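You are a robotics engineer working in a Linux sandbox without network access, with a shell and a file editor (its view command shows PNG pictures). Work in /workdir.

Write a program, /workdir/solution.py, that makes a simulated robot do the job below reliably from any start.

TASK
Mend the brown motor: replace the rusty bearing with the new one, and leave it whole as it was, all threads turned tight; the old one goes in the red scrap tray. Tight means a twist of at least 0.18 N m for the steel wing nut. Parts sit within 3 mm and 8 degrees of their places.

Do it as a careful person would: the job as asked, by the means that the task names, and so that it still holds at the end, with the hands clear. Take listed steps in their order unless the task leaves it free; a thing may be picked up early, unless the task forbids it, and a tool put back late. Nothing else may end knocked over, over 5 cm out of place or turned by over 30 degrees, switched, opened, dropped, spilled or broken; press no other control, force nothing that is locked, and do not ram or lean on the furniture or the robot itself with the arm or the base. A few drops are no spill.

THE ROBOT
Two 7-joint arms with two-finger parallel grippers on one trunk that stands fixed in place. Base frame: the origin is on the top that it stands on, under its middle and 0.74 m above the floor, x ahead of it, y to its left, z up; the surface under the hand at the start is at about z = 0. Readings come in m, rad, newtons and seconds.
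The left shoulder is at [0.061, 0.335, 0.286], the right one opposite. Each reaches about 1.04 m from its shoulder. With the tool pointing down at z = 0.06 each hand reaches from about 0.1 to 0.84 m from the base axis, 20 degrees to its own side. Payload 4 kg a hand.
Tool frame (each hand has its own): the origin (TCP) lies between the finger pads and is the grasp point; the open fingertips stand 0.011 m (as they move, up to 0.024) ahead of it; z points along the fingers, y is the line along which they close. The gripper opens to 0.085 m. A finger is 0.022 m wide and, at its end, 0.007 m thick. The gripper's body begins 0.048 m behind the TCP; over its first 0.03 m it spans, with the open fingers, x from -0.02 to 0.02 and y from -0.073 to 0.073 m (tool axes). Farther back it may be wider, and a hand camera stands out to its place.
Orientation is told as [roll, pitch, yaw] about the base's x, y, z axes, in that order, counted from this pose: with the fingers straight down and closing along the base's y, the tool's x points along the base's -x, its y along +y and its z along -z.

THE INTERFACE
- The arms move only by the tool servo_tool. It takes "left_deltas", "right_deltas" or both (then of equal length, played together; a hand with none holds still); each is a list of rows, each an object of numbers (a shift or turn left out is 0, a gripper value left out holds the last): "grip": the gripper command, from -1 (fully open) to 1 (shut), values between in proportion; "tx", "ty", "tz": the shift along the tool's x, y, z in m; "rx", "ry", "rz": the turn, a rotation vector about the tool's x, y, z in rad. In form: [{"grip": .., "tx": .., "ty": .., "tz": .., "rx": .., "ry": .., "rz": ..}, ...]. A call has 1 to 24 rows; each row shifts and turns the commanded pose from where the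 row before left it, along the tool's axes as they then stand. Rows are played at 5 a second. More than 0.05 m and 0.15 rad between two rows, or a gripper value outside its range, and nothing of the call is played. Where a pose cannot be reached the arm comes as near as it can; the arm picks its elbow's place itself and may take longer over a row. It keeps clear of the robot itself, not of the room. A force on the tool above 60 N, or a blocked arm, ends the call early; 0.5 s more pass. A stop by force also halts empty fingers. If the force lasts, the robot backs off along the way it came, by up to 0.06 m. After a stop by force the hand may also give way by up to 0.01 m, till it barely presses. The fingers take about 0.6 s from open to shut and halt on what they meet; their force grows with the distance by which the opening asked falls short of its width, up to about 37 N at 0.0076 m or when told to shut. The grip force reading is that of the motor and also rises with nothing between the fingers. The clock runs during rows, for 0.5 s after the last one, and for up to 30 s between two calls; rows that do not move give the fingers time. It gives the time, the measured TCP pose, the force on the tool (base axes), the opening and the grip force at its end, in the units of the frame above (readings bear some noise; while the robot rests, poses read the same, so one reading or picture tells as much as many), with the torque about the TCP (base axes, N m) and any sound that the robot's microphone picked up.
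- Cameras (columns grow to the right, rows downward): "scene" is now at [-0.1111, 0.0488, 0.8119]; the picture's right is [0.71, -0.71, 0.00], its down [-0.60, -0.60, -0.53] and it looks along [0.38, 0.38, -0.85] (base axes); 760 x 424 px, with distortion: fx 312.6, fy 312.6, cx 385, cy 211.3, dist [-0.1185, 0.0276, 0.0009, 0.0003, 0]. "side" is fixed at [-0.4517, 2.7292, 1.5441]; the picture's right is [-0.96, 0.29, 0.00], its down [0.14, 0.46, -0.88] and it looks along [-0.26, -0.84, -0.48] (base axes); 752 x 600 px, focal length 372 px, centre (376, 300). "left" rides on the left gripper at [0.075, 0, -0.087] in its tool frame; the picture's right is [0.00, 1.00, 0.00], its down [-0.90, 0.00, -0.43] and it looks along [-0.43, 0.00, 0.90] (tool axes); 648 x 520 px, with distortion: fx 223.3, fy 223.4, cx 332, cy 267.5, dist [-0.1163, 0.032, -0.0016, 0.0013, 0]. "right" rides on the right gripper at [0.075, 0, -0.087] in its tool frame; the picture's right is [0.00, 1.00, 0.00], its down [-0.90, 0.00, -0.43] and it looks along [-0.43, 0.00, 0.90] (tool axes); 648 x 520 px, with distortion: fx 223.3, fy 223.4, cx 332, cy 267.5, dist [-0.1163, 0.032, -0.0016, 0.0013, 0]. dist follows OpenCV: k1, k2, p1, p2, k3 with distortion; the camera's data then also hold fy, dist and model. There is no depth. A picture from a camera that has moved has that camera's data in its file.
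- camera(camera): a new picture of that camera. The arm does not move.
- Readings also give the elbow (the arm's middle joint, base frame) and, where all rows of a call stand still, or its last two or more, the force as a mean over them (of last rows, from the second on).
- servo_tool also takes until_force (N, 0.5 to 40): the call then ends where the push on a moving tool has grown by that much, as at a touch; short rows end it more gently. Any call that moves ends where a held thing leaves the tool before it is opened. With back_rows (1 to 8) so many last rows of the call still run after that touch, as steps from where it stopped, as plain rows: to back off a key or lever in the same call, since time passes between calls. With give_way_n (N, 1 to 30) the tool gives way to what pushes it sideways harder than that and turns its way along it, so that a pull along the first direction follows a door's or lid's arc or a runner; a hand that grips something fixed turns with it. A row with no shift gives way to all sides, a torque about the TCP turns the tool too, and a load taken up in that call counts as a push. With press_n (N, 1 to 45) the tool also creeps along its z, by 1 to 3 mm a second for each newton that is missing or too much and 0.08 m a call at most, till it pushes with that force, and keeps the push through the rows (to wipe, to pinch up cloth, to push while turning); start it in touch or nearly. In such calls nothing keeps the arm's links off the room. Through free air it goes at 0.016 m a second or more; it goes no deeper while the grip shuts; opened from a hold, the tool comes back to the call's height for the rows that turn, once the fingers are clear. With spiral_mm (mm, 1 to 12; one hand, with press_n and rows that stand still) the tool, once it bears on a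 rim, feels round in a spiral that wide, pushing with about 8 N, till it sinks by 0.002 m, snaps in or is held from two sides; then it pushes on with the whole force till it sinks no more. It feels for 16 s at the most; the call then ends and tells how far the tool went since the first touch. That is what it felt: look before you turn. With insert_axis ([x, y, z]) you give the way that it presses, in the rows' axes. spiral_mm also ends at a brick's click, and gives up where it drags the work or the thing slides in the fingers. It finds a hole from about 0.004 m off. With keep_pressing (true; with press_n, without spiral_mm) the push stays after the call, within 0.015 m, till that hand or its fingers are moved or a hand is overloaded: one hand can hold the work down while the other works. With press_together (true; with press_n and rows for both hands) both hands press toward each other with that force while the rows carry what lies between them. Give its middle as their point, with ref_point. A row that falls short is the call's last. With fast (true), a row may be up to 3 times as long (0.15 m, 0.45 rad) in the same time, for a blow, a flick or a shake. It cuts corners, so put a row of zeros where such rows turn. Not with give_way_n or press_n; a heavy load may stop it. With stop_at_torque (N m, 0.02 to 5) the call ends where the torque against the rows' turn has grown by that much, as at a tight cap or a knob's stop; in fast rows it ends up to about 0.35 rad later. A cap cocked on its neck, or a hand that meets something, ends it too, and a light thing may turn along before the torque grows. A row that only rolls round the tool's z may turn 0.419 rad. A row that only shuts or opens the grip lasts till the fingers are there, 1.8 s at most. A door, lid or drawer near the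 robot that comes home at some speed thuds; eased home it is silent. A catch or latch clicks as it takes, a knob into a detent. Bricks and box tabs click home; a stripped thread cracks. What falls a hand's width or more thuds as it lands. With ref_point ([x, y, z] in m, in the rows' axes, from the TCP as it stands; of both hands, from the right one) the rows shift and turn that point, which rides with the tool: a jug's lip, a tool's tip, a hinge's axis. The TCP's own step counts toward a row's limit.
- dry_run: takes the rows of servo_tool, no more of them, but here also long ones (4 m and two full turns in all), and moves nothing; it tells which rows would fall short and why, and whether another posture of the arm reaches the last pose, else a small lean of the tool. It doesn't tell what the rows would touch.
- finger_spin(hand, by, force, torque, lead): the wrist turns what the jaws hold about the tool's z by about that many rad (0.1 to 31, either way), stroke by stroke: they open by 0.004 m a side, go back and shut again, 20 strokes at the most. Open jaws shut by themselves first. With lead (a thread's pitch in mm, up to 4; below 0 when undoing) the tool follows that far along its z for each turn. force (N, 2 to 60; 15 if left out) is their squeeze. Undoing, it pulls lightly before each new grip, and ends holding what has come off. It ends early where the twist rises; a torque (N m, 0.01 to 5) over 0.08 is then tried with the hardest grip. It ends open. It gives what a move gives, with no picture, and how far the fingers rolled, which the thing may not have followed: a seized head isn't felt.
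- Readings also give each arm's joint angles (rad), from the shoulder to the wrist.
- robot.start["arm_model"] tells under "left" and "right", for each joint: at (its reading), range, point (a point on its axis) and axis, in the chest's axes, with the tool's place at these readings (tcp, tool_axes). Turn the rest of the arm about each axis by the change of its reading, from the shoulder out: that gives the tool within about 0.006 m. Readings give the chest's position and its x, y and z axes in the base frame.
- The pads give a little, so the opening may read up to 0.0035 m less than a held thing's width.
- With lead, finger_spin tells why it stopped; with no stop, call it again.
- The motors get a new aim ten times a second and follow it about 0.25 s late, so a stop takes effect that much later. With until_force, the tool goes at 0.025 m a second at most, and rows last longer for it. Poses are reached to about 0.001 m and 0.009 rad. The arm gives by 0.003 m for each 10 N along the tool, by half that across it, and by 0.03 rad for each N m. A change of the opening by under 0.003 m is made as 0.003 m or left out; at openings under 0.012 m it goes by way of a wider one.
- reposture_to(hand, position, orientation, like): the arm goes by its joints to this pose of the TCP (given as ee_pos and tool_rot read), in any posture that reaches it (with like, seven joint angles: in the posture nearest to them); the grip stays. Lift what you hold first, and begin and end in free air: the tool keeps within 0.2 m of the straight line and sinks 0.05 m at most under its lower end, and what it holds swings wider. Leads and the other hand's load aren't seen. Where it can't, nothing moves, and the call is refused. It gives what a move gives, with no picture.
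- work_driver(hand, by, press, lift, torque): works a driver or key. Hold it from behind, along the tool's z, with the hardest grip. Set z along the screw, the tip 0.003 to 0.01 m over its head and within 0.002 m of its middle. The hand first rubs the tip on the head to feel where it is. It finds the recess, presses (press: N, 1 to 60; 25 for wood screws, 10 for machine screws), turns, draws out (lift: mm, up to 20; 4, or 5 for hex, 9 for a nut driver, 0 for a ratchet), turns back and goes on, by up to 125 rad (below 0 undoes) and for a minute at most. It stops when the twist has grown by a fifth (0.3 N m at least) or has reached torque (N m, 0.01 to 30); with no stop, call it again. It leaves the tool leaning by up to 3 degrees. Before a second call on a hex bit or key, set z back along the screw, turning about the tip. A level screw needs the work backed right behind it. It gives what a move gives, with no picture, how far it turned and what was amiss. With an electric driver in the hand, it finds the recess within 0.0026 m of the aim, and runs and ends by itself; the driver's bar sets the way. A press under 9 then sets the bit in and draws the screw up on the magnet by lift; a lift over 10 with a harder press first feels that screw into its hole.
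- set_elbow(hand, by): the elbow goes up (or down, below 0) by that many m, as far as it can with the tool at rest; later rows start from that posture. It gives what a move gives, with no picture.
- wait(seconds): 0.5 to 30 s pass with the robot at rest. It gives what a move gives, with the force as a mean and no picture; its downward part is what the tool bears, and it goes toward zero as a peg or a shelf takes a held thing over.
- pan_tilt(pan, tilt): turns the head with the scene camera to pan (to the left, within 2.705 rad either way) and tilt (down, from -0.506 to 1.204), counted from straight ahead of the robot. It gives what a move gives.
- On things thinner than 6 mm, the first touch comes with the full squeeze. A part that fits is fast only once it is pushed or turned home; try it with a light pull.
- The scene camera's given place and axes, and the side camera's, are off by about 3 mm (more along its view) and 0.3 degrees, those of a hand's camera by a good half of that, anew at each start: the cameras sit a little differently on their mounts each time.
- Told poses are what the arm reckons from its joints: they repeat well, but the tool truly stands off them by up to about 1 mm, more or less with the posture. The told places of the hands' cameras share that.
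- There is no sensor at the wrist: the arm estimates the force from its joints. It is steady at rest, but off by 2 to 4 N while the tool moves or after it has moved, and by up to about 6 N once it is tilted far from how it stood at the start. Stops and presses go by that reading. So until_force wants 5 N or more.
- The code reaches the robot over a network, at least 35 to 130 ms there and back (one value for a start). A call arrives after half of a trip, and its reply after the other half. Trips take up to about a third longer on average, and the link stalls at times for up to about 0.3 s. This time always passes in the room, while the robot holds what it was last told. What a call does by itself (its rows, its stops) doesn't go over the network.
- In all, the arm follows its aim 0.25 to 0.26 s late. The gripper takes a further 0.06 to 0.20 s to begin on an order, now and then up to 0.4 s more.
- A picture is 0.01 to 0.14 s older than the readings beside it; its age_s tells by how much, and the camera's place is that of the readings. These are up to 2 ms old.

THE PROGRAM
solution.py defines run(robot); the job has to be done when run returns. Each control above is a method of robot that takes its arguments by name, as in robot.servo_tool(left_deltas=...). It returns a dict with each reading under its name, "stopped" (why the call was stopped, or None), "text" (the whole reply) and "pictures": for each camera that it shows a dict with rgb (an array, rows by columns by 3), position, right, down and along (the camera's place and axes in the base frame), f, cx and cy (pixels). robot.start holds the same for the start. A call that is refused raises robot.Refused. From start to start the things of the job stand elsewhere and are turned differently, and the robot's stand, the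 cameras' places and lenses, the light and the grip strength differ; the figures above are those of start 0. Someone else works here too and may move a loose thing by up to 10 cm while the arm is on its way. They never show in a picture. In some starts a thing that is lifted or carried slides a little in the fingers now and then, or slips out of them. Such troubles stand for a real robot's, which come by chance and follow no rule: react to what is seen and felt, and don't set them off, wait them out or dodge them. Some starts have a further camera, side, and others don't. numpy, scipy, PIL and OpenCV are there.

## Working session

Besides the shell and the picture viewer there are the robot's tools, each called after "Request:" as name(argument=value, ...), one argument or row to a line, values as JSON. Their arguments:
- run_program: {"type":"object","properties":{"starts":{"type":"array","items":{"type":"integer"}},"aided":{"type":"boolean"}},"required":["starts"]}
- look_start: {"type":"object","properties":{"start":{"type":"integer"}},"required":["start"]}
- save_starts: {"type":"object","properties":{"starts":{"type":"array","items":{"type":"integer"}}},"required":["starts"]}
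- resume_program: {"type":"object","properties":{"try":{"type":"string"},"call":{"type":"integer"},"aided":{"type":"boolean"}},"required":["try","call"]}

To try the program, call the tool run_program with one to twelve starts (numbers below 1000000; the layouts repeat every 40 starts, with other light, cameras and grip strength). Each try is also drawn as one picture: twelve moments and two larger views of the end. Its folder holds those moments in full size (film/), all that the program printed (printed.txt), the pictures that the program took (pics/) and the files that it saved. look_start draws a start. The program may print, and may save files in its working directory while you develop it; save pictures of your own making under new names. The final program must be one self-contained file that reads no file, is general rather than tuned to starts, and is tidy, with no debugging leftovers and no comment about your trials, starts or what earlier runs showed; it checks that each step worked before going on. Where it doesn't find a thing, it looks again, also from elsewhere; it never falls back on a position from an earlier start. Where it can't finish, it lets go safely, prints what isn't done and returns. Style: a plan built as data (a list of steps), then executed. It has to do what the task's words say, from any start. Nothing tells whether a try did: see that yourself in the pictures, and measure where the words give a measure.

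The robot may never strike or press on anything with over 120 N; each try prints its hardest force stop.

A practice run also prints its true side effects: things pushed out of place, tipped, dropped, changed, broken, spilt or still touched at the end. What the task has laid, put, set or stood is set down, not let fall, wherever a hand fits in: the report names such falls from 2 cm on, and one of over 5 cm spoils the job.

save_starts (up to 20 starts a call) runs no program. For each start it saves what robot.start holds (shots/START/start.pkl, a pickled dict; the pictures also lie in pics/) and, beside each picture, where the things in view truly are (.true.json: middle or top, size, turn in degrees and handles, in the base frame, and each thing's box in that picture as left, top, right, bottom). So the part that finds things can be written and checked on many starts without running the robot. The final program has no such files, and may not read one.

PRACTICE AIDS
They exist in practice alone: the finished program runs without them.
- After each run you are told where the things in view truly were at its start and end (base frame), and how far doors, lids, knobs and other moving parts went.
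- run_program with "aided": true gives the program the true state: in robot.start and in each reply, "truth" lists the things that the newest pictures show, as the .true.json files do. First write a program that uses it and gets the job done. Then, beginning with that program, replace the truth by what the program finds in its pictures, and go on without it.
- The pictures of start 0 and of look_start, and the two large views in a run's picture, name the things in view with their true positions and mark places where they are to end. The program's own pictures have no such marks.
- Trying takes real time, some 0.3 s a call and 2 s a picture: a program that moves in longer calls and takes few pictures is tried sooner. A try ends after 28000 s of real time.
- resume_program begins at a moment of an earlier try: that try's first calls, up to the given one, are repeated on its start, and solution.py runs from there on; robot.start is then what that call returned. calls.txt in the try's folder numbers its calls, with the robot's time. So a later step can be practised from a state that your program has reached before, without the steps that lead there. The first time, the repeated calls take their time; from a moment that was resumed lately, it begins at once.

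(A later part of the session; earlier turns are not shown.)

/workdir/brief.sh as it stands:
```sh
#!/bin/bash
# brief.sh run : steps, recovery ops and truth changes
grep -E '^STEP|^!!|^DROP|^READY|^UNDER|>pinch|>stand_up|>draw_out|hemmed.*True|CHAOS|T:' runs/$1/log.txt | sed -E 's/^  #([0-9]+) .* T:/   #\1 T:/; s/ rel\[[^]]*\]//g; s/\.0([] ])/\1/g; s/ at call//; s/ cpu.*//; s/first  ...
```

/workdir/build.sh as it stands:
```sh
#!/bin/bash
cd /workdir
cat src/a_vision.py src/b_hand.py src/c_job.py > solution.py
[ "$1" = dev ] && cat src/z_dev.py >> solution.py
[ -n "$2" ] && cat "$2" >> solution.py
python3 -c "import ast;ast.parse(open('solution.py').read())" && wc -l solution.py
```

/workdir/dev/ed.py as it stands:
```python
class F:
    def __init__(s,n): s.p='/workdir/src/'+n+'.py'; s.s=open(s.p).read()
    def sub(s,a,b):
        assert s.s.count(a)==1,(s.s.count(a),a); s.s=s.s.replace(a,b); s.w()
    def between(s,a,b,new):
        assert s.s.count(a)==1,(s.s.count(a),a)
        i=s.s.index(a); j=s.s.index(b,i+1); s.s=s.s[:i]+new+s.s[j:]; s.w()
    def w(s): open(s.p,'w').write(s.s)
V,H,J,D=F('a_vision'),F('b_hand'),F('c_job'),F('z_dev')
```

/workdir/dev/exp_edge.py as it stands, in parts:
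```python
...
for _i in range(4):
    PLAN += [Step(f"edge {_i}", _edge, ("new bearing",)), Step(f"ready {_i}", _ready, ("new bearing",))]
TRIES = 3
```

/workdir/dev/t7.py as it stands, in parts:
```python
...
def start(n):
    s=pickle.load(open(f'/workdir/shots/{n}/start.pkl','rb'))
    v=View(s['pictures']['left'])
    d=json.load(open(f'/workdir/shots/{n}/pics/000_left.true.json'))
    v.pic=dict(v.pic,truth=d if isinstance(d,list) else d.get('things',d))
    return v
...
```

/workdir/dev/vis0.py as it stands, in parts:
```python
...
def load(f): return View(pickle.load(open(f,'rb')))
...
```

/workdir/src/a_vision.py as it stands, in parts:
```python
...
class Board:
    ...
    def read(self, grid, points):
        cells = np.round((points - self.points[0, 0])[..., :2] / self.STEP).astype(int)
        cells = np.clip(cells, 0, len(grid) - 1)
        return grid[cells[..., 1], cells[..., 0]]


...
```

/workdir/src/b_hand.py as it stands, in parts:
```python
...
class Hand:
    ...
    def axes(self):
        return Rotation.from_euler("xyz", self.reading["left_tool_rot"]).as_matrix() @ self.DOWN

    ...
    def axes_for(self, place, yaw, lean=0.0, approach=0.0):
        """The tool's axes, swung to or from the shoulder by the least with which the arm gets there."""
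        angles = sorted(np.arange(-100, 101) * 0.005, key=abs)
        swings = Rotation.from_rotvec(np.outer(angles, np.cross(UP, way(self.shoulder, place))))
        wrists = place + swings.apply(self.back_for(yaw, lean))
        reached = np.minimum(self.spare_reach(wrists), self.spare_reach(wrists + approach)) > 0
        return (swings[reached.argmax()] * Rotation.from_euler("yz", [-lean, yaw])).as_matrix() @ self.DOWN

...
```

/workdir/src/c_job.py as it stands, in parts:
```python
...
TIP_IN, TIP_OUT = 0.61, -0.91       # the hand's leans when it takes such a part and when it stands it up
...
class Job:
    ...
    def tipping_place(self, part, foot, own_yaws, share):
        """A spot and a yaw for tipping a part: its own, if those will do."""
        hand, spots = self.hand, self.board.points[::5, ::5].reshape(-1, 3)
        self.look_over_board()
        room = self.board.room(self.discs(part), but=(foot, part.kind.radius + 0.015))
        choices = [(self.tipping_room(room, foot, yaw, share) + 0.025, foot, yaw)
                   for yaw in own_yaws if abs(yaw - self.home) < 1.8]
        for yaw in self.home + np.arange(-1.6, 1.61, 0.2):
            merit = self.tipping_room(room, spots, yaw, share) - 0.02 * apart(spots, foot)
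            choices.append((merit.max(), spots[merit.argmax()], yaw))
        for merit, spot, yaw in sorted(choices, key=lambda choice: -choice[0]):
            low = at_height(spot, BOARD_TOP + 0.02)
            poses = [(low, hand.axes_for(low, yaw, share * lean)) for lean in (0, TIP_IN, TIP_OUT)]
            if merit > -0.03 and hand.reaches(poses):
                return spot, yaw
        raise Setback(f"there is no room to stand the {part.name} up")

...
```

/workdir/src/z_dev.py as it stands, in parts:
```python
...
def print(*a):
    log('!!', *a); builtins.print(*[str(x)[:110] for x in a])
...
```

```bash
cd /workdir; for s in 341 340 351; do echo == $s; ./brief.sh 032_start$s 110 | grep -v 'STEP find\|STEP choose' | sed -E 's/new bearing //; s/newbea//' | awk '/^STEP edge/{on=0} /^STEP ready/{on=1} on||/^!!/' | head -60; done
```

```text
== 341
STEP ready 0 123
READY P([366.1 250.1 9] t0.0@0 s1.00 h0)
STEP ready 1 208
READY P([370 250.6 9] t0.0@0 s1.00 h0)
STEP ready 2 292
 >stand_up P([389 405.6 26.5] t90.0@39 s0.61 h39)
 >pinch P([389 405.6 26.5] t90.0@39 s0.61 h39) -2.4562
 >stand_up P([384.2 328.8 26.5] t90.0@71 s0.63 h71)
 >pinch P([384.2 328.8 26.5] t90.0@71 s0.63 h71) -1.9076 0.2745
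   #370 T:[390 342 57]t129y45
   #371 T:[389 342 25]t131y45
   #373 T:[386 333 15]t180y53
READY P([386.9 332.6 9] t0.0@0 s1.00 h0)
STEP ready 3 443
 >stand_up P([411.7 335.7 26.5] t90.0@109 s0.70 h109)
 >pinch P([411.7 335.7 26.5] t90.0@109 s0.70 h109) -4.3756 0.2745
   #479 T:[413 333 56]t51y-5
   #482 T:[410 343 15]t0y-17
READY P([410.7 343.2 9] t0.0@0 s1.00 h0)
!! The motor is mended.
== 340
STEP ready 0 113
 >stand_up P([378.6 383.8 26.5] t90.0@116 s0.63 h116)
 >pinch P([378.6 383.8 26.5] t90.0@116 s0.63 h116) -1.1222 0.2745
   #145 T:[376 388 26]t90y-154
   #147 T:[372 397 57]t129y-131
   #151 T:[377 389 15]t180y-119
READY P([377.5 389.1 9] t0.0@0 s0.99 h0)
!! edge 1: the fingers missed the new bearing
!! edge 1: stopped in row 13 (left hand): the held thing left the tool; the commanded pose is now the measured
!! freeing the hand: the slipped out
STEP ready 1 329
 >stand_up P([384 374 26.5] t90.0@111 s0.64 h111)
 >pinch P([384 374 26.5] t90.0@111 s0.64 h111) -1.2090 0.2745
   #361 T:[382 379 26]t90y-161
   #363 T:[379 388 58]t129y-104
   #365 T:[379 388 25]t131y-103
   #366 T:[382 377 15]t180y-95
READY P([382.4 377.4 9] t0.0@0 s0.99 h0)
STEP ready 2 458
 >stand_up P([380.2 325.7 26.5] t90.0@87 s0.69 h87)
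 >pinch P([380.2 325.7 26.5] t90.0@87 s0.69 h87) -1.6208 0.2745
   #487 T:[381 340 57]t51y115
   #490 T:[380 331 15]t0y105
READY P([380.2 330.9 9] t0.0@0 s0.99 h0)
STEP ready 3 577
 >stand_up P([454 384.8 26.5] t90.0@61 s0.67 h61)
 >pinch P([454 384.8 26.5] t90.0@61 s0.67 h61) -2.0694
 >stand_up P([405.7 339.7 26.5] t90.0@109 s0.65 h109)
 >pinch P([405.7 339.7 26.5] t90.0@109 s0.65 h109) -1.2340 0.2745
   #648 T:[401 355 57]t129y-101
   #651 T:[406 345 15]t180y-90
READY P([405.9 345.1 9] t0.0@0 s0.98 h0)
!! The motor is mended.
== 351
STEP ready 0 112
 >stand_up P([589 680.8 26.5] t90.0@31 s0.59 h31)
 >pinch P([589 680.8 26.5] t90.0@31 s0.59 h31) -2.5930
 >stand_up P([617.9 689.4 26.5] t90.0@127 s0.66 h127)
 >pinch P([617.9 689.4 26.5] t90.0@127 s0.66 h127) -4.0638 0.2745
   #186 T:[614 693 26]t90y-143
   #188 T:[620 686 57]t130y-76
   #192 T:[614 694 15]t180y-68
READY P([614.3 695 9] t0.0@0 s1.00 h0)
!! edge 1: stopped in row 6 (left hand): the held thing left the tool; the commanded pose is now the measured 
!! freeing the hand: the slipped out
STEP ready 1 362
 >stand_up P([364.4 269.4 26.5] t90.0@90 s0.64 h90)
 >pinch P([364.4 269.4 26.5] t90.0@90 s0.64 h90) -1.5708
   #390 T:[376 316 26]t90y-19
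 >stand_up P([374.5 310.5 26.5] t90.0@72 s0.62 h72)
 >pinch P([374.5 310.5 26.5] t90.0@72 s0.62 h72) -1.8826 0.2745
   #421 T:[379 325 57]t51y7
   #424 T:[375 315 15]t0y18
READY P([376.3 315.6 9] t0.0@0 s1.00 h0)
!! edge 2: stopped in row 1 (left hand): the force on the tool passed its limit at 60 N (the readings are from
!! edge 2: stopped in row 4 (left hand): the held thing left the tool; the commanded pose is now the measured 
!! freeing the hand: the slipped out
STEP ready 2 606
 >stand_up P([386.4 414.8 26.5] t90.0@104 s0.62 h104)
 >pinch P([386.4 414.8 26.5] t90.0@104 s0.62 h104) -1.3340 0.2745
   #641 T:[383 430 57]t51y75
   #644 T:[386 420 15]t0y85
READY P([386.8 420.3 9] t0.0@0 s1.00 h0)
!! edge 3: stopped in row 1 (left hand): the force on the tool passed its limit at 60 N (the readings are from
STEP ready 3 793
 >stand_up P([386.9 410.5 26.5] t90.0@46 s0.58 h46)
 >pinch P([386.9 410.5 26.5] t90.0@46 s0.58 h46) -2.3312
 >stand_up P([373.8 339.7 26.5] t90.0@82 s0.64 h82)
 >pinch P([373.8 339.7 26.5] t90.0@82 s0.64 h82) -1.7076 0.2745
   #863 T:[376 354 58]t129y109
   #865 T:[376 355 25]t131y109
   #867 T:[375 345 15]t180y100
READY P([375.9 345.4 9] t0.0@0 s1.00 h0)
!! The motor is mended.
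```

```bash
cd /workdir; grep -B7 -A1 'passed its limit at 60 N (the readings  \|#.*passed its limit' runs/032_start351/log.txt | cut -c1-190 | head -24
```

```text
  #489 812s 4r  [365.7 251.7 80.7] r2,-365,1.581 F1,-1,0 M0.18 o50.0 J0.7,0.5,0.3,0.8  ['left hand out of reach, approached as far as the arm can: row 1 (row 1: the arm would meet']
  #490 812s 4r  [365.7 251.7 80.7] r2,-365,1.581 F1,-1,0 M0.16 o50.0 J0.7,0.5,0.3,0.8  ['left hand out of reach, approached as far as the arm can: row 1 (row 1: the arm would meet']
  #491 813s 4r  [365.7 251.7 80.7] r2,-365,1.581 F1,-1,0 M0.17 o50.0 J0.7,0.5,0.3,0.8  ['left hand out of reach, approached as far as the arm can: row 1 (row 1: the arm would meet']
  #492 816s 12r until_=8 [366.2 284.4 39.3] r2,-367,1.581 F1,-2,-1 M0.04 o50.0 J0.7,0.6,0.3,0.8  
  #493 818s 5r until_=8 [365.2 288.9 33.3] r2,-367,1.581 F1,-2,-1 M0.13 o50.0 J0.7,0.6,0.3,0.8  
  #494 819s 2r until_=7 [365.3 288.7 33.5] r2,-365,1.581 F1,-2,-1 M0.12 o50.0 J0.7,0.6,0.3,0.8  
  #495 820s 1r  [365.5 287.7 35.0] r-2,-363,1.583 F1,-2,5 M0.11 o33.2 J0.7,0.6,0.3,0.8  
  #496 821s 3r  [365.4 287.6 35.0] r-2,-363,1.583 F1,-2,-0 M0.08 o33.2 J0.7,0.6,0.3,0.8 stopped in row 1 (left hand): the force on the tool passed its limit at 60 N (the readings 
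!! edge 2: stopped in row 1 (left hand): the force on the tool passed its limit at 60 N (the readings are from after the stop); the commanded pose is now the measured one
--
  #711 1190s 3r  [366.7 253.0 80.2] r1,-396,1.585 F0,-2,-1 M0.02 o47.2 J0.4,0.6,-0.2,0.5  ['left hand out of reach, approached as far as the arm can: row 1 (row 1: the arm would meet']
  #712 1191s 3r  [366.8 253.0 80.2] r1,-396,1.585 F0,-2,-0 M0.01 o47.2 J0.4,0.6,-0.2,0.5  ['left hand out of reach, approached as far as the arm can: row 1 (row 1: the arm would meet']
  #713 1192s 3r  [366.7 253.0 80.2] r1,-396,1.585 F0,-2,-0 M0.01 o47.2 J0.4,0.6,-0.2,0.5  ['left hand out of reach, approached as far as the arm can: row 1 (row 1: the arm would meet']
  #714 1192s 3r  [366.7 253.0 80.2] r1,-396,1.585 F0,-2,-0 M0.01 o47.2 J0.4,0.6,-0.2,0.5  ['left hand out of reach, approached as far as the arm can: row 1 (row 1: the arm would meet']
  #715 1195s 12r until_=8 [365.4 284.5 39.1] r1,-396,1.585 F1,-3,-0 M0.14 o47.2 J0.4,0.6,-0.1,0.4  
  #716 1197s 6r until_=8 [365.5 289.7 33.2] r1,-396,1.585 F1,-3,-1 M0.18 o47.2 J0.4,0.7,-0.1,0.4  
  #717 1198s 2r until_=7 [365.7 289.5 33.2] r1,-396,1.585 F1,-3,-1 M0.17 o47.2 J0.4,0.7,-0.1,0.4  
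  #718 1200s 1r  [366.1 288.1 35.0] r0,-396,1.587 F0,-2,-2 M0.05 o34.8 J0.4,0.7,-0.1,0.4 stopped in row 1 (left hand): the force on the tool passed its limit at 60 N (the readings  T:newbea[
!! edge 3: stopped in row 1 (left hand): the force on the tool passed its limit at 60 N (the readings are from after the stop); the commanded pose is now the measured one
```

```bash
cd /workdir; grep -rh 'would meet' runs/032_start351/calls.txt runs/032_start351/printed.txt | head -2 | cut -c1-400; python3 - <<'E'
import pickle,numpy as np
R=[];L=[]
for n in range(40):
    s=pickle.load(open(f'/workdir/shots/{n}/start.pkl','rb'))
    R.append(np.r_[s['right_ee_pos'],s['right_tool_rot']]); L.append(np.r_[s['left_ee_pos'],s['left_tool_rot']])
R=np.array(R);L=np.array(L); np.set_printoptions(precision=3,suppress=True)
print(R.min(0),R.max(0)); print(L.min(0),L.max(0))
E
python3 - <<'E'
import json,glob
seen={}
for f in glob.glob('/workdir/shots/*/pics/000_*.true.json'):
    d=json.load(open(f)); d=d if isinstance(d,list) else d.get('things',d)
    for t in d:
        c=t.get('centre') or t.get('top')
        if c and c[1]<0.2: seen.setdefault(t['name'],[]).append(c+(t.get('size') or [0,0,0])[:3])
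import numpy as np
for k,v in seen.items():
    try: v=np.array(v); print(k,len(v),v.min(0).round(2),v.max(0).round(2))
    except Exception as e: print(k,v[0])
E
```

```text
[ 0.369  0.001  0.291 -0.002 -0.002 -0.003] [0.376 0.074 0.409 0.002 0.003 0.002]
[ 0.311  0.424  0.317 -0.002 -0.004 -0.004] [0.468 0.641 0.422 0.002 0.002 0.002]
blue work t-shirt 160 [0.22 0.04 0.04 0.   0.   0.  ] [0.29 0.11 0.04 0.   0.   0.  ]
bright starting coil 244 [ 0.07 -0.18  0.03  0.02  0.03  0.04] [ 0.19 -0.06  0.03  0.02  0.03  0.04]
dark running coil 260 [ 0.08 -0.18  0.03  0.02  0.03  0.04] [ 0.15 -0.02  0.03  0.02  0.03  0.04]
```

View /workdir/start0/pics/000_side.png

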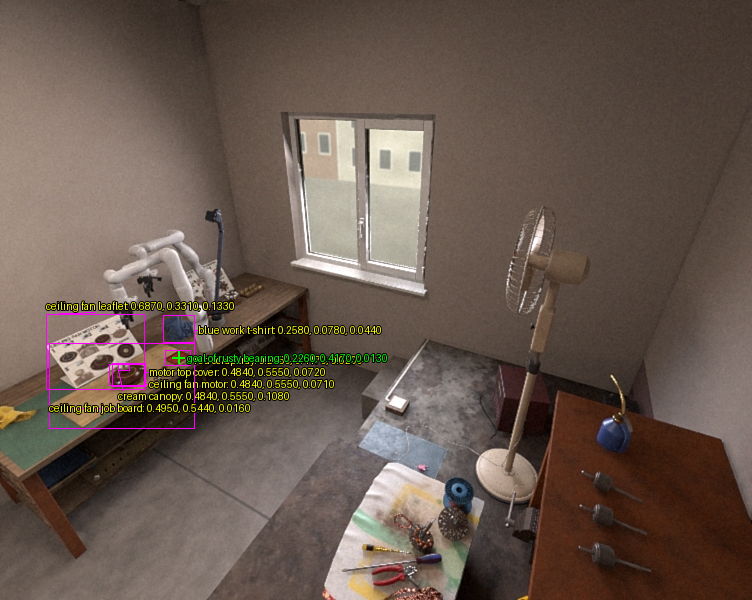

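```bash
cd /workdir; cat > /tmp/e.py <<'E'
exec(open('/workdir/dev/ed.py').read())
J.sub('''            poses = [(low, hand.axes_for(low, yaw, share * lean)) for lean in (0, TIP_IN, TIP_OUT)]
''','''            leans = [hand.axes_for(low, yaw, share * lean) for lean in (0, TIP_IN, TIP_OUT)]
            poses = [(low - back * axes[:, 2], axes) for axes in leans for back in (0.07, 0)]
''')
E
python3 /tmp/e.py; awk 'length>120' src/[abc]*.py; ./build.sh dev dev/chaos.py; grep -h 'DRY' runs/03[012]_*/log.txt | sed -E 's/^ *#[0-9]+ //' | cut -c1-60 | sort | uniq -c | sort -rn | head
```

```text
1752 solution.py
     74 DRY 'every row is in reach'
     55 DRY 'left hand would fall short: row 3 (row 3: the arm would
      7 DRY 'left hand would fall short: row 2 (row 2: the arm would
      2 DRY 'left hand would fall short: row 2, 3 (row 2: the arm wo
```

Request:
run_program(
  starts=[381,362,363,366,369,374,377,385,392,396],
  aided=true,
)

```text
start 381: the program ran to its end; ended at 1357 s after 686 calls; force stops 0; side effects: none; picture: runs/033_start381/film.png
truly, at the start (base frame, m): new bearing middle [0.347, 0.467, 0.015], turned 122.0 degrees; motor top cover middle [0.484, 0.555, 0.072], turned -135.0 degrees; cream canopy middle [0.484, 0.555, 0.108], turned -135.0 degrees; steel wing nut middle [0.546, 0.494, 0.06], turned -135.0 degrees; steel wing nut middle [0.507, 0.639, 0.06], turned -135.0 degrees; steel wing nut middle [0.401, 0.533, 0.06], turned -135.0 degrees; red scrap tray top [0.226, 0.417, 0.013], turned -135.0 degrees; blue work t-shirt middle [0.258, 0.078, 0.044], its own corners (two of the hem, then the upper outer ends) [[0.186, 0.139, 0.003], [0.278, 0.084, 0.002], [0.113, 0.047, 0.012], [0.252, 0.168, 0.001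]], the middle of its top edge [0.313, -0.021, 0.004], 12% lying open; ceiling fan motor middle [0.484, 0.555, 0.071], turned -135.0 degrees; ceiling fan job board middle [0.495, 0.544, 0.016], turned -135.0 degrees; bright starting coil middle [0.152, -0.11, 0.034], turned -45.0 degrees; dark running coil middle [0.103, -0.06, 0.034], turned -45.0 degrees; dark running coil middle [0.117, -0.145, 0.034], turned -45.0 degrees; red scrap tray middle [0.226, 0.417, 0.02], turned -135.0 degrees; bright starting coil middle [0.067, -0.095, 0.034], turned -45.0 degrees
truly, at the end (base frame, m): new bearing middle [0.483, 0.555, 0.074], turned 122.0 degrees; motor top cover middle [0.484, 0.555, 0.072], turned -135.0 degrees; cream canopy middle [0.483, 0.554, 0.108], turned -141.0 degrees; steel wing nut middle [0.544, 0.493, 0.06], turned -44.0 degrees; steel wing nut middle [0.506, 0.638, 0.06], turned -64.0 degrees; steel wing nut middle [0.4, 0.532, 0.06], turned 99.0 degrees; rusty bearing middle [0.23, 0.418, 0.019], turned -100.0 degrees; red scrap tray top [0.226, 0.417, 0.013], turned -135.0 degrees; ceiling fan motor middle [0.483, 0.555, 0.071], turned -135.0 degrees; ceiling fan job board middle [0.495, 0.545, 0.016], turned -135.0 degrees; blue work t-shirt middle [0.258, 0.078, 0.044], its own corners (two of the hem, then the upper outer ends) [[0.186, 0.139, 0.003], [0.278, 0.084, 0.002], [0.113, 0.047, 0.012], [0.252, 0.168, 0.001]], the middle of its top edge [0.313, -0.021, 0.004], 12% lying open; ceiling fan leaflet middle [0.682, 0.32, 0.133], turned -137.0 degrees; red scrap tray middle [0.226, 0.417, 0.02], turned -135.0 degrees; bright starting coil middle [0.152, -0.11, 0.034], turned -45.0 degrees; dark running coil middle [0.103, -0.06, 0.034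], turned -45.0 degrees; dark running coil middle [0.117, -0.145, 0.034], turned -45.0 degrees
lay the rusty bearing in the red tray: CHAOS: the held thing left the tool
freeing the hand: the rusty bearing slipped out
put the cover back: stopped in row 2 (left hand): the held thing left the tool; the commanded pose is now the 
freeing the hand: the cover slipped out
set the first wing nut on its stud: CHAOS: the held thing left the tool
freeing the hand: the first wing nut slipped out
set the second wing nut on its stud: the fingers missed the second wing nut
put the canopy back: CHAOS: the held thing left the tool
freeing the hand: the canopy slipped out
The motor is mended.

start 362: the program ran to its end; ended at 1361 s after 691 calls; force stops 0; side effects: none; picture: runs/033_start362/film.png
truly, at the start (base frame, m): new bearing middle [0.323, 0.518, 0.019], turned 135.0 degrees; motor top cover middle [0.484, 0.555, 0.072], turned -135.0 degrees; cream canopy middle [0.484, 0.555, 0.108], turned -135.0 degrees; steel wing nut middle [0.546, 0.494, 0.06], turned -135.0 degrees; steel wing nut middle [0.507, 0.639, 0.06], turned -135.0 degrees; steel wing nut middle [0.401, 0.533, 0.06], turned -135.0 degrees; red scrap tray top [0.226, 0.417, 0.013], turned -135.0 degrees; ceiling fan motor middle [0.484, 0.555, 0.071], turned -135.0 degrees; blue work t-shirt middle [0.258, 0.078, 0.044], its own corners (two of the hem, then the upper outer ends) [[0.186, 0.139, 0.003], [0.278, 0.084, 0.002], [0.113, 0.047, 0.012], [0.252, 0.168, 0.001]], the middle of its top edge [0.313, -0.021, 0.004], 12% lying open; ceiling fan job board middle [0.495, 0.544, 0.016], turned -135.0 degrees; red scrap tray middle [0.226, 0.417, 0.02], turned -135.0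 degrees; bright starting coil middle [0.152, -0.11, 0.034], turned -45.0 degrees; dark running coil middle [0.103, -0.06, 0.034], turned -45.0 degrees; dark running coil middle [0.117, -0.145, 0.034], turned -45.0 degrees
truly, at the end (base frame, m): motor top cover middle [0.484, 0.554, 0.072], turned -135.0 degrees; cream canopy middle [0.485, 0.555, 0.108], turned -143.0 degrees; steel wing nut middle [0.545, 0.493, 0.06], turned 114.0 degrees; steel wing nut middle [0.508, 0.638, 0.06], turned 132.0 degrees; steel wing nut middle [0.4, 0.534, 0.06], turned 119.0 degrees; rusty bearing middle [0.227, 0.42, 0.019], turned -173.0 degrees; red scrap tray top [0.226, 0.418, 0.013], turned -135.0 degrees; ceiling fan motor middle [0.484, 0.555, 0.071], turned -136.0 degrees; ceiling fan job board middle [0.495, 0.545, 0.016], turned -135.0 degrees; blue work t-shirt middle [0.258, 0.078, 0.044], its own corners (two of the hem, then the upper outer ends) [[0.186, 0.139, 0.003], [0.278, 0.084, 0.002], [0.113, 0.047, 0.012], [0.252, 0.168, 0.001]], the middle of its top edge [0.313, -0.021, 0.004], 12% lying open; red scrap tray middle [0.226, 0.418, 0.02], turned -135.0 degrees; bright starting coil middle [0.152, -0.11, 0.034], turned -45.0 degrees; ceiling fan leaflet middle [0.74, 0.324, 0.133], turned -146.0 degrees; dark running coil middle [0.103, -0.06, 0.034], turned -45.0 degrees; dark running coil middle [0.117, -0.145, 0.034], turned -45.0 degrees
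take the canopy off: CHAOS: the held thing left the tool
freeing the hand: the canopy slipped out
lay the rusty bearing in the red tray: CHAOS: the held thing left the tool
freeing the hand: the rusty bearing slipped out
fit the new bearing: CHAOS: the held thing left the tool
freeing the hand: the new bearing slipped out
put the cover back: CHAOS: the held thing left the tool
freeing the hand: the cover slipped out
The motor is mended.

start 363: the program ran to its end; ended at 1342 s after 696 calls; force stops 0; side effects: none; picture: runs/033_start363/film.png
truly, at the start (base frame, m): new bearing middle [0.357, 0.457, 0.015], turned -147.0 degrees; motor top cover middle [0.484, 0.555, 0.072], turned -135.0 degrees; cream canopy middle [0.484, 0.555, 0.108], turned -135.0 degrees; steel wing nut middle [0.546, 0.494, 0.06], turned -135.0 degrees; steel wing nut middle [0.507, 0.639, 0.06], turned -135.0 degrees; steel wing nut middle [0.401, 0.533, 0.06], turned -135.0 degrees; red scrap tray top [0.221, 0.472, 0.013], turned -148.0 degrees; blue work t-shirt middle [0.258, 0.078, 0.044], its own corners (two of the hem, then the upper outer ends) [[0.186, 0.139, 0.003], [0.278, 0.084, 0.002], [0.113, 0.047, 0.012], [0.252, 0.168, 0.001]], the middle of its top edge [0.313, -0.021, 0.004], 12% lying open; ceiling fan motor middle [0.484, 0.555, 0.071], turned -135.0 degrees; ceiling fan job board middle [0.495, 0.544, 0.016], turned -135.0 degrees; red scrap tray middle [0.221, 0.472, 0.02], turned -148.0 degrees; bright starting coil middle [0.152, -0.11, 0.034], turned -45.0 degrees; dark running coil middle [0.103, -0.06, 0.034], turned -45.0 degrees; dark running coil middle [0.117, -0.145, 0.034], turned -45.0 degrees; bright starting coil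 middle [0.067, -0.095, 0.034], turned -45.0 degrees
truly, at the end (base frame, m): motor top cover middle [0.482, 0.556, 0.072], turned -135.0 degrees; cream canopy middle [0.482, 0.556, 0.108], turned -140.0 degrees; steel wing nut middle [0.544, 0.495, 0.06], turned 93.0 degrees; steel wing nut middle [0.504, 0.639, 0.06], turned 155.0 degrees; steel wing nut middle [0.399, 0.532, 0.06], turned -16.0 degrees; rusty bearing middle [0.223, 0.476, 0.019], turned 11.0 degrees; red scrap tray top [0.221, 0.472, 0.013], turned -148.0 degrees; ceiling fan motor middle [0.483, 0.555, 0.071], turned -135.0 degrees; ceiling fan job board middle [0.495, 0.545, 0.016], turned -135.0 degrees; blue work t-shirt middle [0.258, 0.078, 0.044], its own corners (two of the hem, then the upper outer ends) [[0.186, 0.139, 0.003], [0.278, 0.084, 0.002], [0.113, 0.047, 0.012], [0.252, 0.168, 0.001]], the middle of its top edge [0.313, -0.021, 0.004], 12% lying open; red scrap tray middle [0.221, 0.472, 0.02], turned -148.0 degrees; ceiling fan leaflet middle [0.753, 0.355, 0.133], turned -141.0 degrees; bright starting coil middle [0.152, -0.11, 0.034], turned -45.0 degrees; dark running coil middle [0.103, -0.06, 0.034], turned -45.0 degrees; dark running coil middle [0.117, -0.145, 0.034], turned -45.0 degrees; bright starting coil middle [0.067, -0.095, 0.034], turned -45.0 degrees
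take the second wing nut off: CHAOS: the held thing left the tool
freeing the hand: the second wing nut slipped out
lay the rusty bearing in the red tray: CHAOS: the held thing left the tool
freeing the hand: the rusty bearing slipped out
set the first wing nut on its stud: stopped in row 3 (left hand): the held thing left the tool; the commanded 
freeing the hand: the first wing nut slipped out
set the first wing nut on its stud: stopped in row 4 (left hand): the held thing left the tool; the commanded 
freeing the hand: the first wing nut slipped out
The motor is mended.

start 366: the program ran to its end; ended at 1256 s after 622 calls; force stops 0; side effects: none; picture: runs/033_start366/film.png
truly, at the start (base frame, m): new bearing middle [0.247, 0.53, 0.015], turned -78.0 degrees; motor top cover middle [0.484, 0.555, 0.072], turned -135.0 degrees; cream canopy middle [0.484, 0.555, 0.108], turned -135.0 degrees; steel wing nut middle [0.546, 0.494, 0.06], turned -135.0 degrees; steel wing nut middle [0.507, 0.639, 0.06], turned -135.0 degrees; steel wing nut middle [0.401, 0.533, 0.06], turned -135.0 degrees; red scrap tray top [0.226, 0.417, 0.013], turned -135.0 degrees; blue work t-shirt middle [0.258, 0.079, 0.044], its own corners (two of the hem, then the upper outer ends) [[0.186, 0.139, 0.003], [0.278, 0.084, 0.002], [0.113, 0.047, 0.012], [0.251, 0.169, 0.001]], the middle of its top edge [0.313, -0.021, 0.004], 12% lying open; bright starting coil middle [0.152, -0.11, 0.034], turned -45.0 degrees; dark running coil middle [0.103, -0.06, 0.034], turned -45.0 degrees; ceiling fan motor middle [0.484, 0.555, 0.071], turned -135.0 degrees; dark running coil middle [0.117, -0.145, 0.034], turned -45.0 degrees; ceiling fan job board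 middle [0.495, 0.544, 0.016], turned -135.0 degrees; bright starting coil middle [0.067, -0.095, 0.034], turned -45.0 degrees; red scrap tray middle [0.226, 0.417, 0.02], turned -135.0 degrees; bright starting coil middle [0.081, -0.18, 0.034], turned -45.0 degrees
truly, at the end (base frame, m): new bearing middle [0.483, 0.554, 0.074], turned -73.0 degrees; motor top cover middle [0.483, 0.555, 0.072], turned -135.0 degrees; cream canopy middle [0.483, 0.553, 0.108], turned -137.0 degrees; steel wing nut middle [0.544, 0.492, 0.06], turned 115.0 degrees; steel wing nut middle [0.506, 0.637, 0.06], turned 130.0 degrees; steel wing nut middle [0.399, 0.532, 0.06], turned 128.0 degrees; rusty bearing middle [0.229, 0.421, 0.019], turned -117.0 degrees; red scrap tray top [0.226, 0.417, 0.013], turned -135.0 degrees; ceiling fan motor middle [0.483, 0.554, 0.071], turned -135.0 degrees; ceiling fan job board middle [0.495, 0.544, 0.016], turned -135.0 degrees; blue work t-shirt middle [0.258, 0.079, 0.044], its own corners (two of the hem, then the upper outer ends) [[0.186, 0.139, 0.003], [0.278, 0.084, 0.002], [0.113, 0.047, 0.012], [0.251, 0.169, 0.001]], the middle of its top edge [0.313, -0.021, 0.004], 12% lying open; red scrap tray middle [0.226, 0.417, 0.02], turned -135.0 degrees; ceiling fan leaflet middle [0.728, 0.371, 0.133], turned -135.0 degrees; bright starting coil middle [0.152, -0.11, 0.034], turned -45.0 degrees; dark running coil middle [0.103, -0.06, 0.034], turned -45.0 degrees; dark running coil middle [0.117, -0.145, 0.034], turned -45.0 degrees
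take the cover off: CHAOS: the held thing left the tool
freeing the hand: the cover slipped out
fit the new bearing: CHAOS: the held thing left the tool
freeing the hand: the new bearing slipped out
set the first wing nut on its stud: CHAOS: the held thing left the tool
freeing the hand: the first wing nut slipped out
The motor is mended.

start 369: the program ran to its end; ended at 1668 s after 893 calls; force stops 0; side effects: none; picture: runs/033_start369/film.png
truly, at the start (base frame, m): new bearing middle [0.265, 0.544, 0.015], turned 115.0 degrees; motor top cover middle [0.484, 0.555, 0.072], turned -135.0 degrees; cream canopy middle [0.484, 0.555, 0.108], turned -135.0 degrees; steel wing nut middle [0.546, 0.494, 0.06], turned -135.0 degrees; steel wing nut middle [0.507, 0.639, 0.06], turned -135.0 degrees; steel wing nut middle [0.401, 0.533, 0.06], turned -135.0 degrees; red scrap tray top [0.226, 0.417, 0.013], turned -135.0 degrees; blue work t-shirt middle [0.258, 0.078, 0.044], its own corners (two of the hem, then the upper outer ends) [[0.186, 0.139, 0.003], [0.278, 0.084, 0.002], [0.113, 0.047, 0.012], [0.252, 0.168, 0.001]], the middle of its top edge [0.313, -0.021, 0.004], 12% lying open; ceiling fan motor middle [0.484, 0.555, 0.071], turned -135.0 degrees; ceiling fan job board middle [0.495, 0.544, 0.016], turned -135.0 degrees; red scrap tray middle [0.226, 0.417, 0.02], turned -135.0 degrees; bright starting coil middle [0.152, -0.11, 0.034], turned -45.0 degrees; dark running coil middle [0.103, -0.06, 0.034], turned -45.0 degrees; ceiling fan leaflet middle [0.719, 0.326, 0.133], turned -128.0 degrees; dark running coil middle [0.117, -0.145, 0.034], turned -45.0 degrees; bright starting coil middle [0.067, -0.095, 0.034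], turned -45.0 degrees
truly, at the end (base frame, m): motor top cover middle [0.485, 0.554, 0.072], turned -135.0 degrees; cream canopy middle [0.484, 0.554, 0.108], turned -179.0 degrees; steel wing nut middle [0.545, 0.492, 0.06], turned 130.0 degrees; steel wing nut middle [0.507, 0.637, 0.06], turned 29.0 degrees; steel wing nut middle [0.4, 0.531, 0.06], turned 113.0 degrees; rusty bearing middle [0.231, 0.419, 0.019], turned -117.0 degrees; red scrap tray top [0.226, 0.417, 0.013], turned -135.0 degrees; ceiling fan motor middle [0.484, 0.553, 0.071], turned -135.0 degrees; ceiling fan job board middle [0.495, 0.544, 0.016], turned -135.0 degrees; blue work t-shirt middle [0.258, 0.078, 0.044], its own corners (two of the hem, then the upper outer ends) [[0.186, 0.139, 0.003], [0.278, 0.084, 0.002], [0.113, 0.047, 0.012], [0.252, 0.168, 0.001]], the middle of its top edge [0.313, -0.021, 0.004], 12% lying open; red scrap tray middle [0.226, 0.417, 0.02], turned -135.0 degrees; bright starting coil middle [0.152, -0.11, 0.034], turned -45.0 degrees; ceiling fan leaflet middle [0.719, 0.326, 0.133], turned -128.0 degrees; dark running coil middle [0.103, -0.06, 0.034], turned -45.0 degrees; dark running coil middle [0.117, -0.145, 0.034], turned -45.0 degrees; bright starting coil middle [0.067, -0.095, 0.034], turned -45.0 degrees
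take the first wing nut off: CHAOS: the held thing left the tool
freeing the hand: the first wing nut slipped out
take the second wing nut off: CHAOS: the held thing left the tool
freeing the hand: the second wing nut slipped out
lay the rusty bearing in the red tray: CHAOS: the held thing left the tool
freeing the hand: the rusty bearing slipped out
lay the rusty bearing in the red tray: the fingers missed the rusty bearing
set the first wing nut on its stud: CHAOS: the held thing left the tool
freeing the hand: the first wing nut slipped out
set the second wing nut on its stud: stopped in row 3 (left hand): the held thing left the tool; the commanded
freeing the hand: the second wing nut slipped out
set the third wing nut on its stud: CHAOS: the held thing left the tool
freeing the hand: the third wing nut slipped out
put the canopy back: stopped in row 1 (left hand): the held thing left the tool; the commanded pose is now the
freeing the hand: the canopy slipped out
The motor is mended.

start 374: the program ran to its end; ended at 1359 s after 701 calls; force stops 0; side effects: none; picture: runs/033_start374/film.png
truly, at the start (base frame, m): new bearing middle [0.628, 0.492, 0.015], turned 83.0 degrees; motor top cover middle [0.52, 0.59, 0.072], turned -135.0 degrees; cream canopy middle [0.52, 0.59, 0.108], turned -135.0 degrees; steel wing nut middle [0.581, 0.529, 0.06], turned -135.0 degrees; steel wing nut middle [0.542, 0.674, 0.06], turned -135.0 degrees; steel wing nut middle [0.436, 0.568, 0.06], turned -135.0 degrees; red scrap tray top [0.31, 0.455, 0.013], turned 136.0 degrees; blue work t-shirt middle [0.293, 0.114, 0.044], its own corners (two of the hem, then the upper outer ends) [[0.222, 0.174, 0.003], [0.313, 0.119, 0.002], [0.148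, 0.083, 0.012], [0.287, 0.204, 0.001]], the middle of its top edge [0.348, 0.014, 0.004], 12% lying open; ceiling fan motor middle [0.52, 0.59, 0.071], turned -135.0 degrees; red scrap tray middle [0.31, 0.455, 0.02], turned 136.0 degrees; ceiling fan job board middle [0.53, 0.58, 0.016], turned -135.0 degrees; bright starting coil middle [0.187, -0.074, 0.034], turned -45.0 degrees; dark running coil middle [0.138, -0.025, 0.034], turned -45.0 degrees; dark running coil middle [0.152, -0.11, 0.034], turned -45.0 degrees; ceiling fan leaflet middle [0.767, 0.394, 0.133], turned -135.0 degrees; bright starting coil middle [0.103, -0.06, 0.034], turned -45.0 degrees
truly, at the end (base frame, m): new bearing middle [0.518, 0.588, 0.074], turned 84.0 degrees; motor top cover middle [0.519, 0.588, 0.072], turned -135.0 degrees; cream canopy middle [0.519, 0.588, 0.108], turned -139.0 degrees; steel wing nut middle [0.579, 0.527, 0.06], turned 133.0 degrees; steel wing nut middle [0.541, 0.672, 0.06], turned 137.0 degrees; steel wing nut middle [0.435, 0.566, 0.06], turned 118.0 degrees; rusty bearing middle [0.318, 0.456, 0.019], turned -120.0 degrees; red scrap tray top [0.31, 0.454, 0.013], turned 136.0 degrees; ceiling fan motor middle [0.518, 0.588, 0.071], turned -135.0 degrees; ceiling fan job board middle [0.53, 0.579, 0.016], turned -135.0 degrees; blue work t-shirt middle [0.293, 0.114, 0.044], its own corners (two of the hem, then the upper outer ends) [[0.222, 0.174, 0.003], [0.313, 0.119, 0.002], [0.148, 0.083, 0.012], [0.287, 0.204, 0.001]], the middle of its top edge [0.348, 0.014, 0.004], 12% lying open; red scrap tray middle [0.31, 0.454, 0.02], turned 136.0 degrees; bright starting coil middle [0.187, -0.074, 0.034], turned -45.0 degrees; ceiling fan leaflet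 middle [0.767, 0.394, 0.133], turned -135.0 degrees; dark running coil middle [0.138, -0.025, 0.034], turned -45.0 degrees; dark running coil middle [0.152, -0.11, 0.034], turned -45.0 degrees
take the canopy off: CHAOS: the held thing left the tool
freeing the hand: the canopy slipped out
take the first wing nut off: CHAOS: the held thing left the tool
freeing the hand: the first wing nut slipped out
lay the rusty bearing in the red tray: stopped in row 5 (left hand): the held thing left the tool; the command
freeing the hand: the rusty bearing slipped out
set the second wing nut on its stud: CHAOS: the held thing left the tool
freeing the hand: the second wing nut slipped out
The motor is mended.

start 377: the program ran to its end; ended at 1374 s after 696 calls; force stops 0; side effects: none; picture: runs/033_start377/film.png
truly, at the start (base frame, m): new bearing middle [0.4, 0.423, 0.015], turned 132.0 degrees; motor top cover middle [0.484, 0.555, 0.072], turned -135.0 degrees; cream canopy middle [0.484, 0.555, 0.108], turned -135.0 degrees; steel wing nut middle [0.546, 0.494, 0.06], turned -135.0 degrees; steel wing nut middle [0.507, 0.639, 0.06], turned -135.0 degrees; steel wing nut middle [0.401, 0.533, 0.06], turned -135.0 degrees; red scrap tray top [0.226, 0.417, 0.013], turned -135.0 degrees; blue work t-shirt middle [0.258, 0.078, 0.044], its own corners (two of the hem, then the upper outer ends) [[0.186, 0.139, 0.003], [0.278, 0.084, 0.002], [0.113, 0.047, 0.012], [0.252, 0.168, 0.001]], the middle of its top edge [0.313, -0.021, 0.004], 12% lying open; ceiling fan motor middle [0.484, 0.555, 0.071], turned -135.0 degrees; ceiling fan job board middle [0.495, 0.544, 0.016], turned -135.0 degrees; red scrap tray middle [0.226, 0.417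, 0.02], turned -135.0 degrees; bright starting coil middle [0.152, -0.11, 0.034], turned -45.0 degrees; dark running coil middle [0.103, -0.06, 0.034], turned -45.0 degrees; dark running coil middle [0.117, -0.145, 0.034], turned -45.0 degrees
truly, at the end (base frame, m): motor top cover middle [0.483, 0.555, 0.072], turned -135.0 degrees; cream canopy middle [0.484, 0.555, 0.108], turned -137.0 degrees; steel wing nut middle [0.544, 0.494, 0.06], turned 108.0 degrees; steel wing nut middle [0.507, 0.639, 0.06], turned -167.0 degrees; steel wing nut middle [0.4, 0.534, 0.06], turned 107.0 degrees; rusty bearing middle [0.23, 0.42, 0.019], turned -117.0 degrees; red scrap tray top [0.226, 0.417, 0.013], turned -135.0 degrees; ceiling fan motor middle [0.483, 0.556, 0.071], turned -136.0 degrees; ceiling fan job board middle [0.495, 0.545, 0.016], turned -135.0 degrees; blue work t-shirt middle [0.258, 0.078, 0.044], its own corners (two of the hem, then the upper outer ends) [[0.186, 0.139, 0.003], [0.278, 0.084, 0.002], [0.113, 0.047, 0.012], [0.252, 0.168, 0.001]], the middle of its top edge [0.313, -0.021, 0.004], 12% lying open; red scrap tray middle [0.226, 0.417, 0.02], turned -135.0 degrees; ceiling fan leaflet middle [0.759, 0.353, 0.133], turned -125.0 degrees; bright starting coil middle [0.152, -0.11, 0.034], turned -45.0 degrees; dark running coil middle [0.103, -0.06, 0.034], turned -45.0 degrees; dark running coil middle [0.117, -0.145, 0.034], turned -45.0 degrees
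take the third wing nut off: CHAOS: the held thing left the tool
freeing the hand: the third wing nut slipped out
lay the rusty bearing in the red tray: CHAOS: the held thing left the tool
freeing the hand: the rusty bearing slipped out
set the first wing nut on its stud: CHAOS: the held thing left the tool
freeing the hand: the first wing nut slipped out
The motor is mended.

start 385: the program ran to its end; ended at 1412 s after 751 calls; force stops 0; side effects: none; picture: runs/033_start385/film.png
truly, at the start (base frame, m): new bearing middle [0.385, 0.42, 0.015], turned -146.0 degrees; motor top cover middle [0.484, 0.555, 0.072], turned -135.0 degrees; cream canopy middle [0.484, 0.555, 0.108], turned -135.0 degrees; steel wing nut middle [0.546, 0.494, 0.06], turned -135.0 degrees; steel wing nut middle [0.507, 0.639, 0.06], turned -135.0 degrees; steel wing nut middle [0.401, 0.533, 0.06], turned -135.0 degrees; red scrap tray top [0.251, 0.415, 0.013], turned 50.0 degrees; ceiling fan motor middle [0.484, 0.555, 0.071], turned -135.0 degrees; blue work t-shirt middle [0.258, 0.078, 0.044], its own corners (two of the hem, then the upper outer ends) [[0.186, 0.139, 0.003], [0.278, 0.084, 0.002], [0.113, 0.047, 0.012], [0.252, 0.168, 0.001]], the middle of its top edge [0.313, -0.021, 0.004], 12% lying open; ceiling fan job board middle [0.495, 0.544, 0.016], turned -135.0 degrees; red scrap tray middle [0.251, 0.415, 0.02], turned 50.0 degrees; ceiling fan leaflet middle [0.735, 0.327, 0.133], turned -139.0 degrees; bright starting coil middle [0.152, -0.11, 0.034], turned -45.0 degrees; dark running coil middle [0.103, -0.06, 0.034], turned -45.0 degrees
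truly, at the end (base frame, m): motor top cover middle [0.485, 0.554, 0.072], turned -135.0 degrees; cream canopy middle [0.485, 0.554, 0.108], turned -112.0 degrees; steel wing nut middle [0.546, 0.493, 0.06], turned 119.0 degrees; steel wing nut middle [0.507, 0.638, 0.06], turned 131.0 degrees; steel wing nut middle [0.401, 0.532, 0.06], turned 134.0 degrees; rusty bearing middle [0.256, 0.416, 0.019], turned -112.0 degrees; red scrap tray top [0.251, 0.415, 0.013], turned 50.0 degrees; ceiling fan motor middle [0.484, 0.554, 0.071], turned -135.0 degrees; ceiling fan job board middle [0.495, 0.545, 0.016], turned -135.0 degrees; blue work t-shirt middle [0.258, 0.078, 0.044], its own corners (two of the hem, then the upper outer ends) [[0.186, 0.139, 0.003], [0.278, 0.084, 0.002], [0.113, 0.047, 0.012], [0.252, 0.168, 0.001]], the middle of its top edge [0.313, -0.021, 0.004], 12% lying open; red scrap tray middle [0.251, 0.415, 0.02], turned 50.0 degrees; ceiling fan leaflet middle [0.735, 0.327, 0.133], turned -139.0 degrees; bright starting coil middle [0.152, -0.11, 0.034], turned -45.0 degrees; dark running coil middle [0.103, -0.06, 0.034], turned -45.0 degrees
take the canopy off: CHAOS: the held thing left the tool
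freeing the hand: the canopy slipped out
take the canopy off: the fingers missed the canopy
take the second wing nut off: CHAOS: the held thing left the tool
freeing the hand: the second wing nut slipped out
lay the rusty bearing in the red tray: CHAOS: the held thing left the tool
freeing the hand: the rusty bearing slipped out
set the second wing nut on its stud: stopped in row 1 (left hand): the held thing left the tool; the commanded
The motor is mended.

start 392: the program ran to its end; ended at 1446 s after 767 calls; force stops 0; side effects: none; picture: runs/033_start392/film.png
truly, at the start (base frame, m): new bearing middle [0.407, 0.675, 0.015], turned -179.0 degrees; motor top cover middle [0.484, 0.555, 0.072], turned -135.0 degrees; cream canopy middle [0.484, 0.555, 0.108], turned -135.0 degrees; steel wing nut middle [0.546, 0.494, 0.06], turned -135.0 degrees; steel wing nut middle [0.507, 0.639, 0.06], turned -135.0 degrees; steel wing nut middle [0.401, 0.533, 0.06], turned -135.0 degrees; red scrap tray top [0.226, 0.417, 0.013], turned -135.0 degrees; blue work t-shirt middle [0.258, 0.078, 0.044], its own corners (two of the hem, then the upper outer ends) [[0.186, 0.139, 0.003], [0.278, 0.084, 0.002], [0.113, 0.047, 0.012], [0.252, 0.168, 0.001]], the middle of its top edge [0.313, -0.021, 0.004], 12% lying open; ceiling fan motor middle [0.484, 0.555, 0.071], turned -135.0 degrees; ceiling fan job board middle [0.495, 0.544, 0.016], turned -135.0 degrees; bright starting coil middle [0.152, -0.11, 0.034], turned -45.0 degrees; red scrap tray middle [0.226, 0.417, 0.02], turned -135.0 degrees; dark running coil middle [0.103, -0.06, 0.034], turned -45.0 degrees; dark running coil middle [0.117, -0.145, 0.034], turned -45.0 degrees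; bright starting coil middle [0.081, -0.18, 0.034], turned -45.0 degrees
truly, at the end (base frame, m): new bearing middle [0.483, 0.553, 0.074], turned -104.0 degrees; motor top cover middle [0.483, 0.553, 0.072], turned -135.0 degrees; cream canopy middle [0.483, 0.552, 0.108], turned -140.0 degrees; steel wing nut middle [0.545, 0.492, 0.06], turned -52.0 degrees; steel wing nut middle [0.505, 0.637, 0.06], turned -53.0 degrees; steel wing nut middle [0.4, 0.53, 0.06], turned 117.0 degrees; rusty bearing middle [0.233, 0.422, 0.019], turned -114.0 degrees; red scrap tray top [0.226, 0.417, 0.013], turned -135.0 degrees; ceiling fan motor middle [0.483, 0.553, 0.071], turned -135.0 degrees; ceiling fan job board middle [0.495, 0.544, 0.016], turned -135.0 degrees; blue work t-shirt middle [0.258, 0.078, 0.044], its own corners (two of the hem, then the upper outer ends) [[0.186, 0.139, 0.003], [0.278, 0.084, 0.002], [0.113, 0.047, 0.012], [0.252, 0.168, 0.001]], the middle of its top edge [0.313, -0.021, 0.004], 12% lying open; bright starting coil middle [0.152, -0.11, 0.034], turned -45.0 degrees; red scrap tray middle [0.226, 0.417, 0.02], turned -135.0 degrees; dark running coil middle [0.103, -0.06, 0.034], turned -45.0 degrees; dark running coil middle [0.117, -0.145, 0.034], turned -45.0 degrees; ceiling fan leaflet middle [0.724, 0.302, 0.133], turned -126.0 degrees
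take the first wing nut off: CHAOS: the held thing left the tool
freeing the hand: the first wing nut slipped out
fit the new bearing: CHAOS: the held thing left the tool
freeing the hand: the new bearing slipped out
The motor is mended.

start 396: the program ran to its end; ended at 1369 s after 697 calls; force stops 0; side effects: none; picture: runs/033_start396/film.png
truly, at the start (base frame, m): new bearing middle [0.605, 0.476, 0.015], turned 86.0 degrees; motor top cover middle [0.52, 0.59, 0.072], turned -135.0 degrees; cream canopy middle [0.52, 0.59, 0.108], turned -135.0 degrees; steel wing nut middle [0.581, 0.529, 0.06], turned -135.0 degrees; steel wing nut middle [0.542, 0.674, 0.06], turned -135.0 degrees; steel wing nut middle [0.436, 0.568, 0.06], turned -135.0 degrees; red scrap tray top [0.262, 0.472, 0.013], turned 3.0 degrees; blue work t-shirt middle [0.293, 0.114, 0.044], its own corners (two of the hem, then the upper outer ends) [[0.222, 0.174, 0.003], [0.313, 0.119, 0.002], [0.148, 0.083, 0.012], [0.287, 0.204, 0.001]], the middle of its top edge [0.348, 0.014, 0.004], 12% lying open; bright starting coil middle [0.187, -0.074, 0.034], turned -45.0 degrees; ceiling fan motor middle [0.52, 0.59, 0.071], turned -135.0 degrees; dark running coil middle [0.138, -0.025, 0.034], turned -45.0 degrees; red scrap tray middle [0.262, 0.472, 0.02], turned 3.0 degrees; dark running coil middle [0.152, -0.11, 0.034], turned -45.0 degrees; ceiling fan job board middle [0.53, 0.58, 0.016], turned -135.0 degrees; bright starting coil middle [0.103, -0.06, 0.034], turned -45.0 degrees; ceiling fan leaflet middle [0.728, 0.348, 0.133], turned -138.0 degrees
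truly, at the end (base frame, m): new bearing middle [0.519, 0.59, 0.074], turned 87.0 degrees; motor top cover middle [0.519, 0.59, 0.072], turned -135.0 degrees; cream canopy middle [0.519, 0.591, 0.108], turned -175.0 degrees; steel wing nut middle [0.579, 0.529, 0.06], turned 123.0 degrees; steel wing nut middle [0.541, 0.674, 0.06], turned 142.0 degrees; steel wing nut middle [0.435, 0.569, 0.06], turned 145.0 degrees; rusty bearing middle [0.268, 0.476, 0.019], turned -10.0 degrees; red scrap tray top [0.262, 0.472, 0.013], turned 3.0 degrees; ceiling fan motor middle [0.519, 0.591, 0.071], turned -135.0 degrees; ceiling fan job board middle [0.53, 0.58, 0.016], turned -135.0 degrees; blue work t-shirt middle [0.293, 0.114, 0.044], its own corners (two of the hem, then the upper outer ends) [[0.222, 0.174, 0.003], [0.313, 0.119, 0.002], [0.148, 0.083, 0.012], [0.287, 0.204, 0.001]], the middle of its top edge [0.348, 0.014, 0.004], 12% lying open; red scrap tray middle [0.262, 0.472, 0.02], turned 3.0 degrees; bright starting coil middle [0.187, -0.074, 0.034], turned -45.0 degrees; ceiling fan leaflet middle [0.728, 0.348, 0.133], turned -138.0 degrees; dark running coil middle [0.138, -0.025, 0.034], turned -45.0 degrees; dark running coil middle [0.152, -0.11, 0.034], turned -45.0 degrees
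take the canopy off: CHAOS: the held thing left the tool
freeing the hand: the canopy slipped out
take the second wing nut off: CHAOS: the held thing left the tool
freeing the hand: the second wing nut slipped out
take the cover off: CHAOS: the held thing left the tool
freeing the hand: the cover slipped out
lay the rusty bearing in the red tray: CHAOS: the held thing left the tool
freeing the hand: the rusty bearing slipped out
The motor is mended.
```

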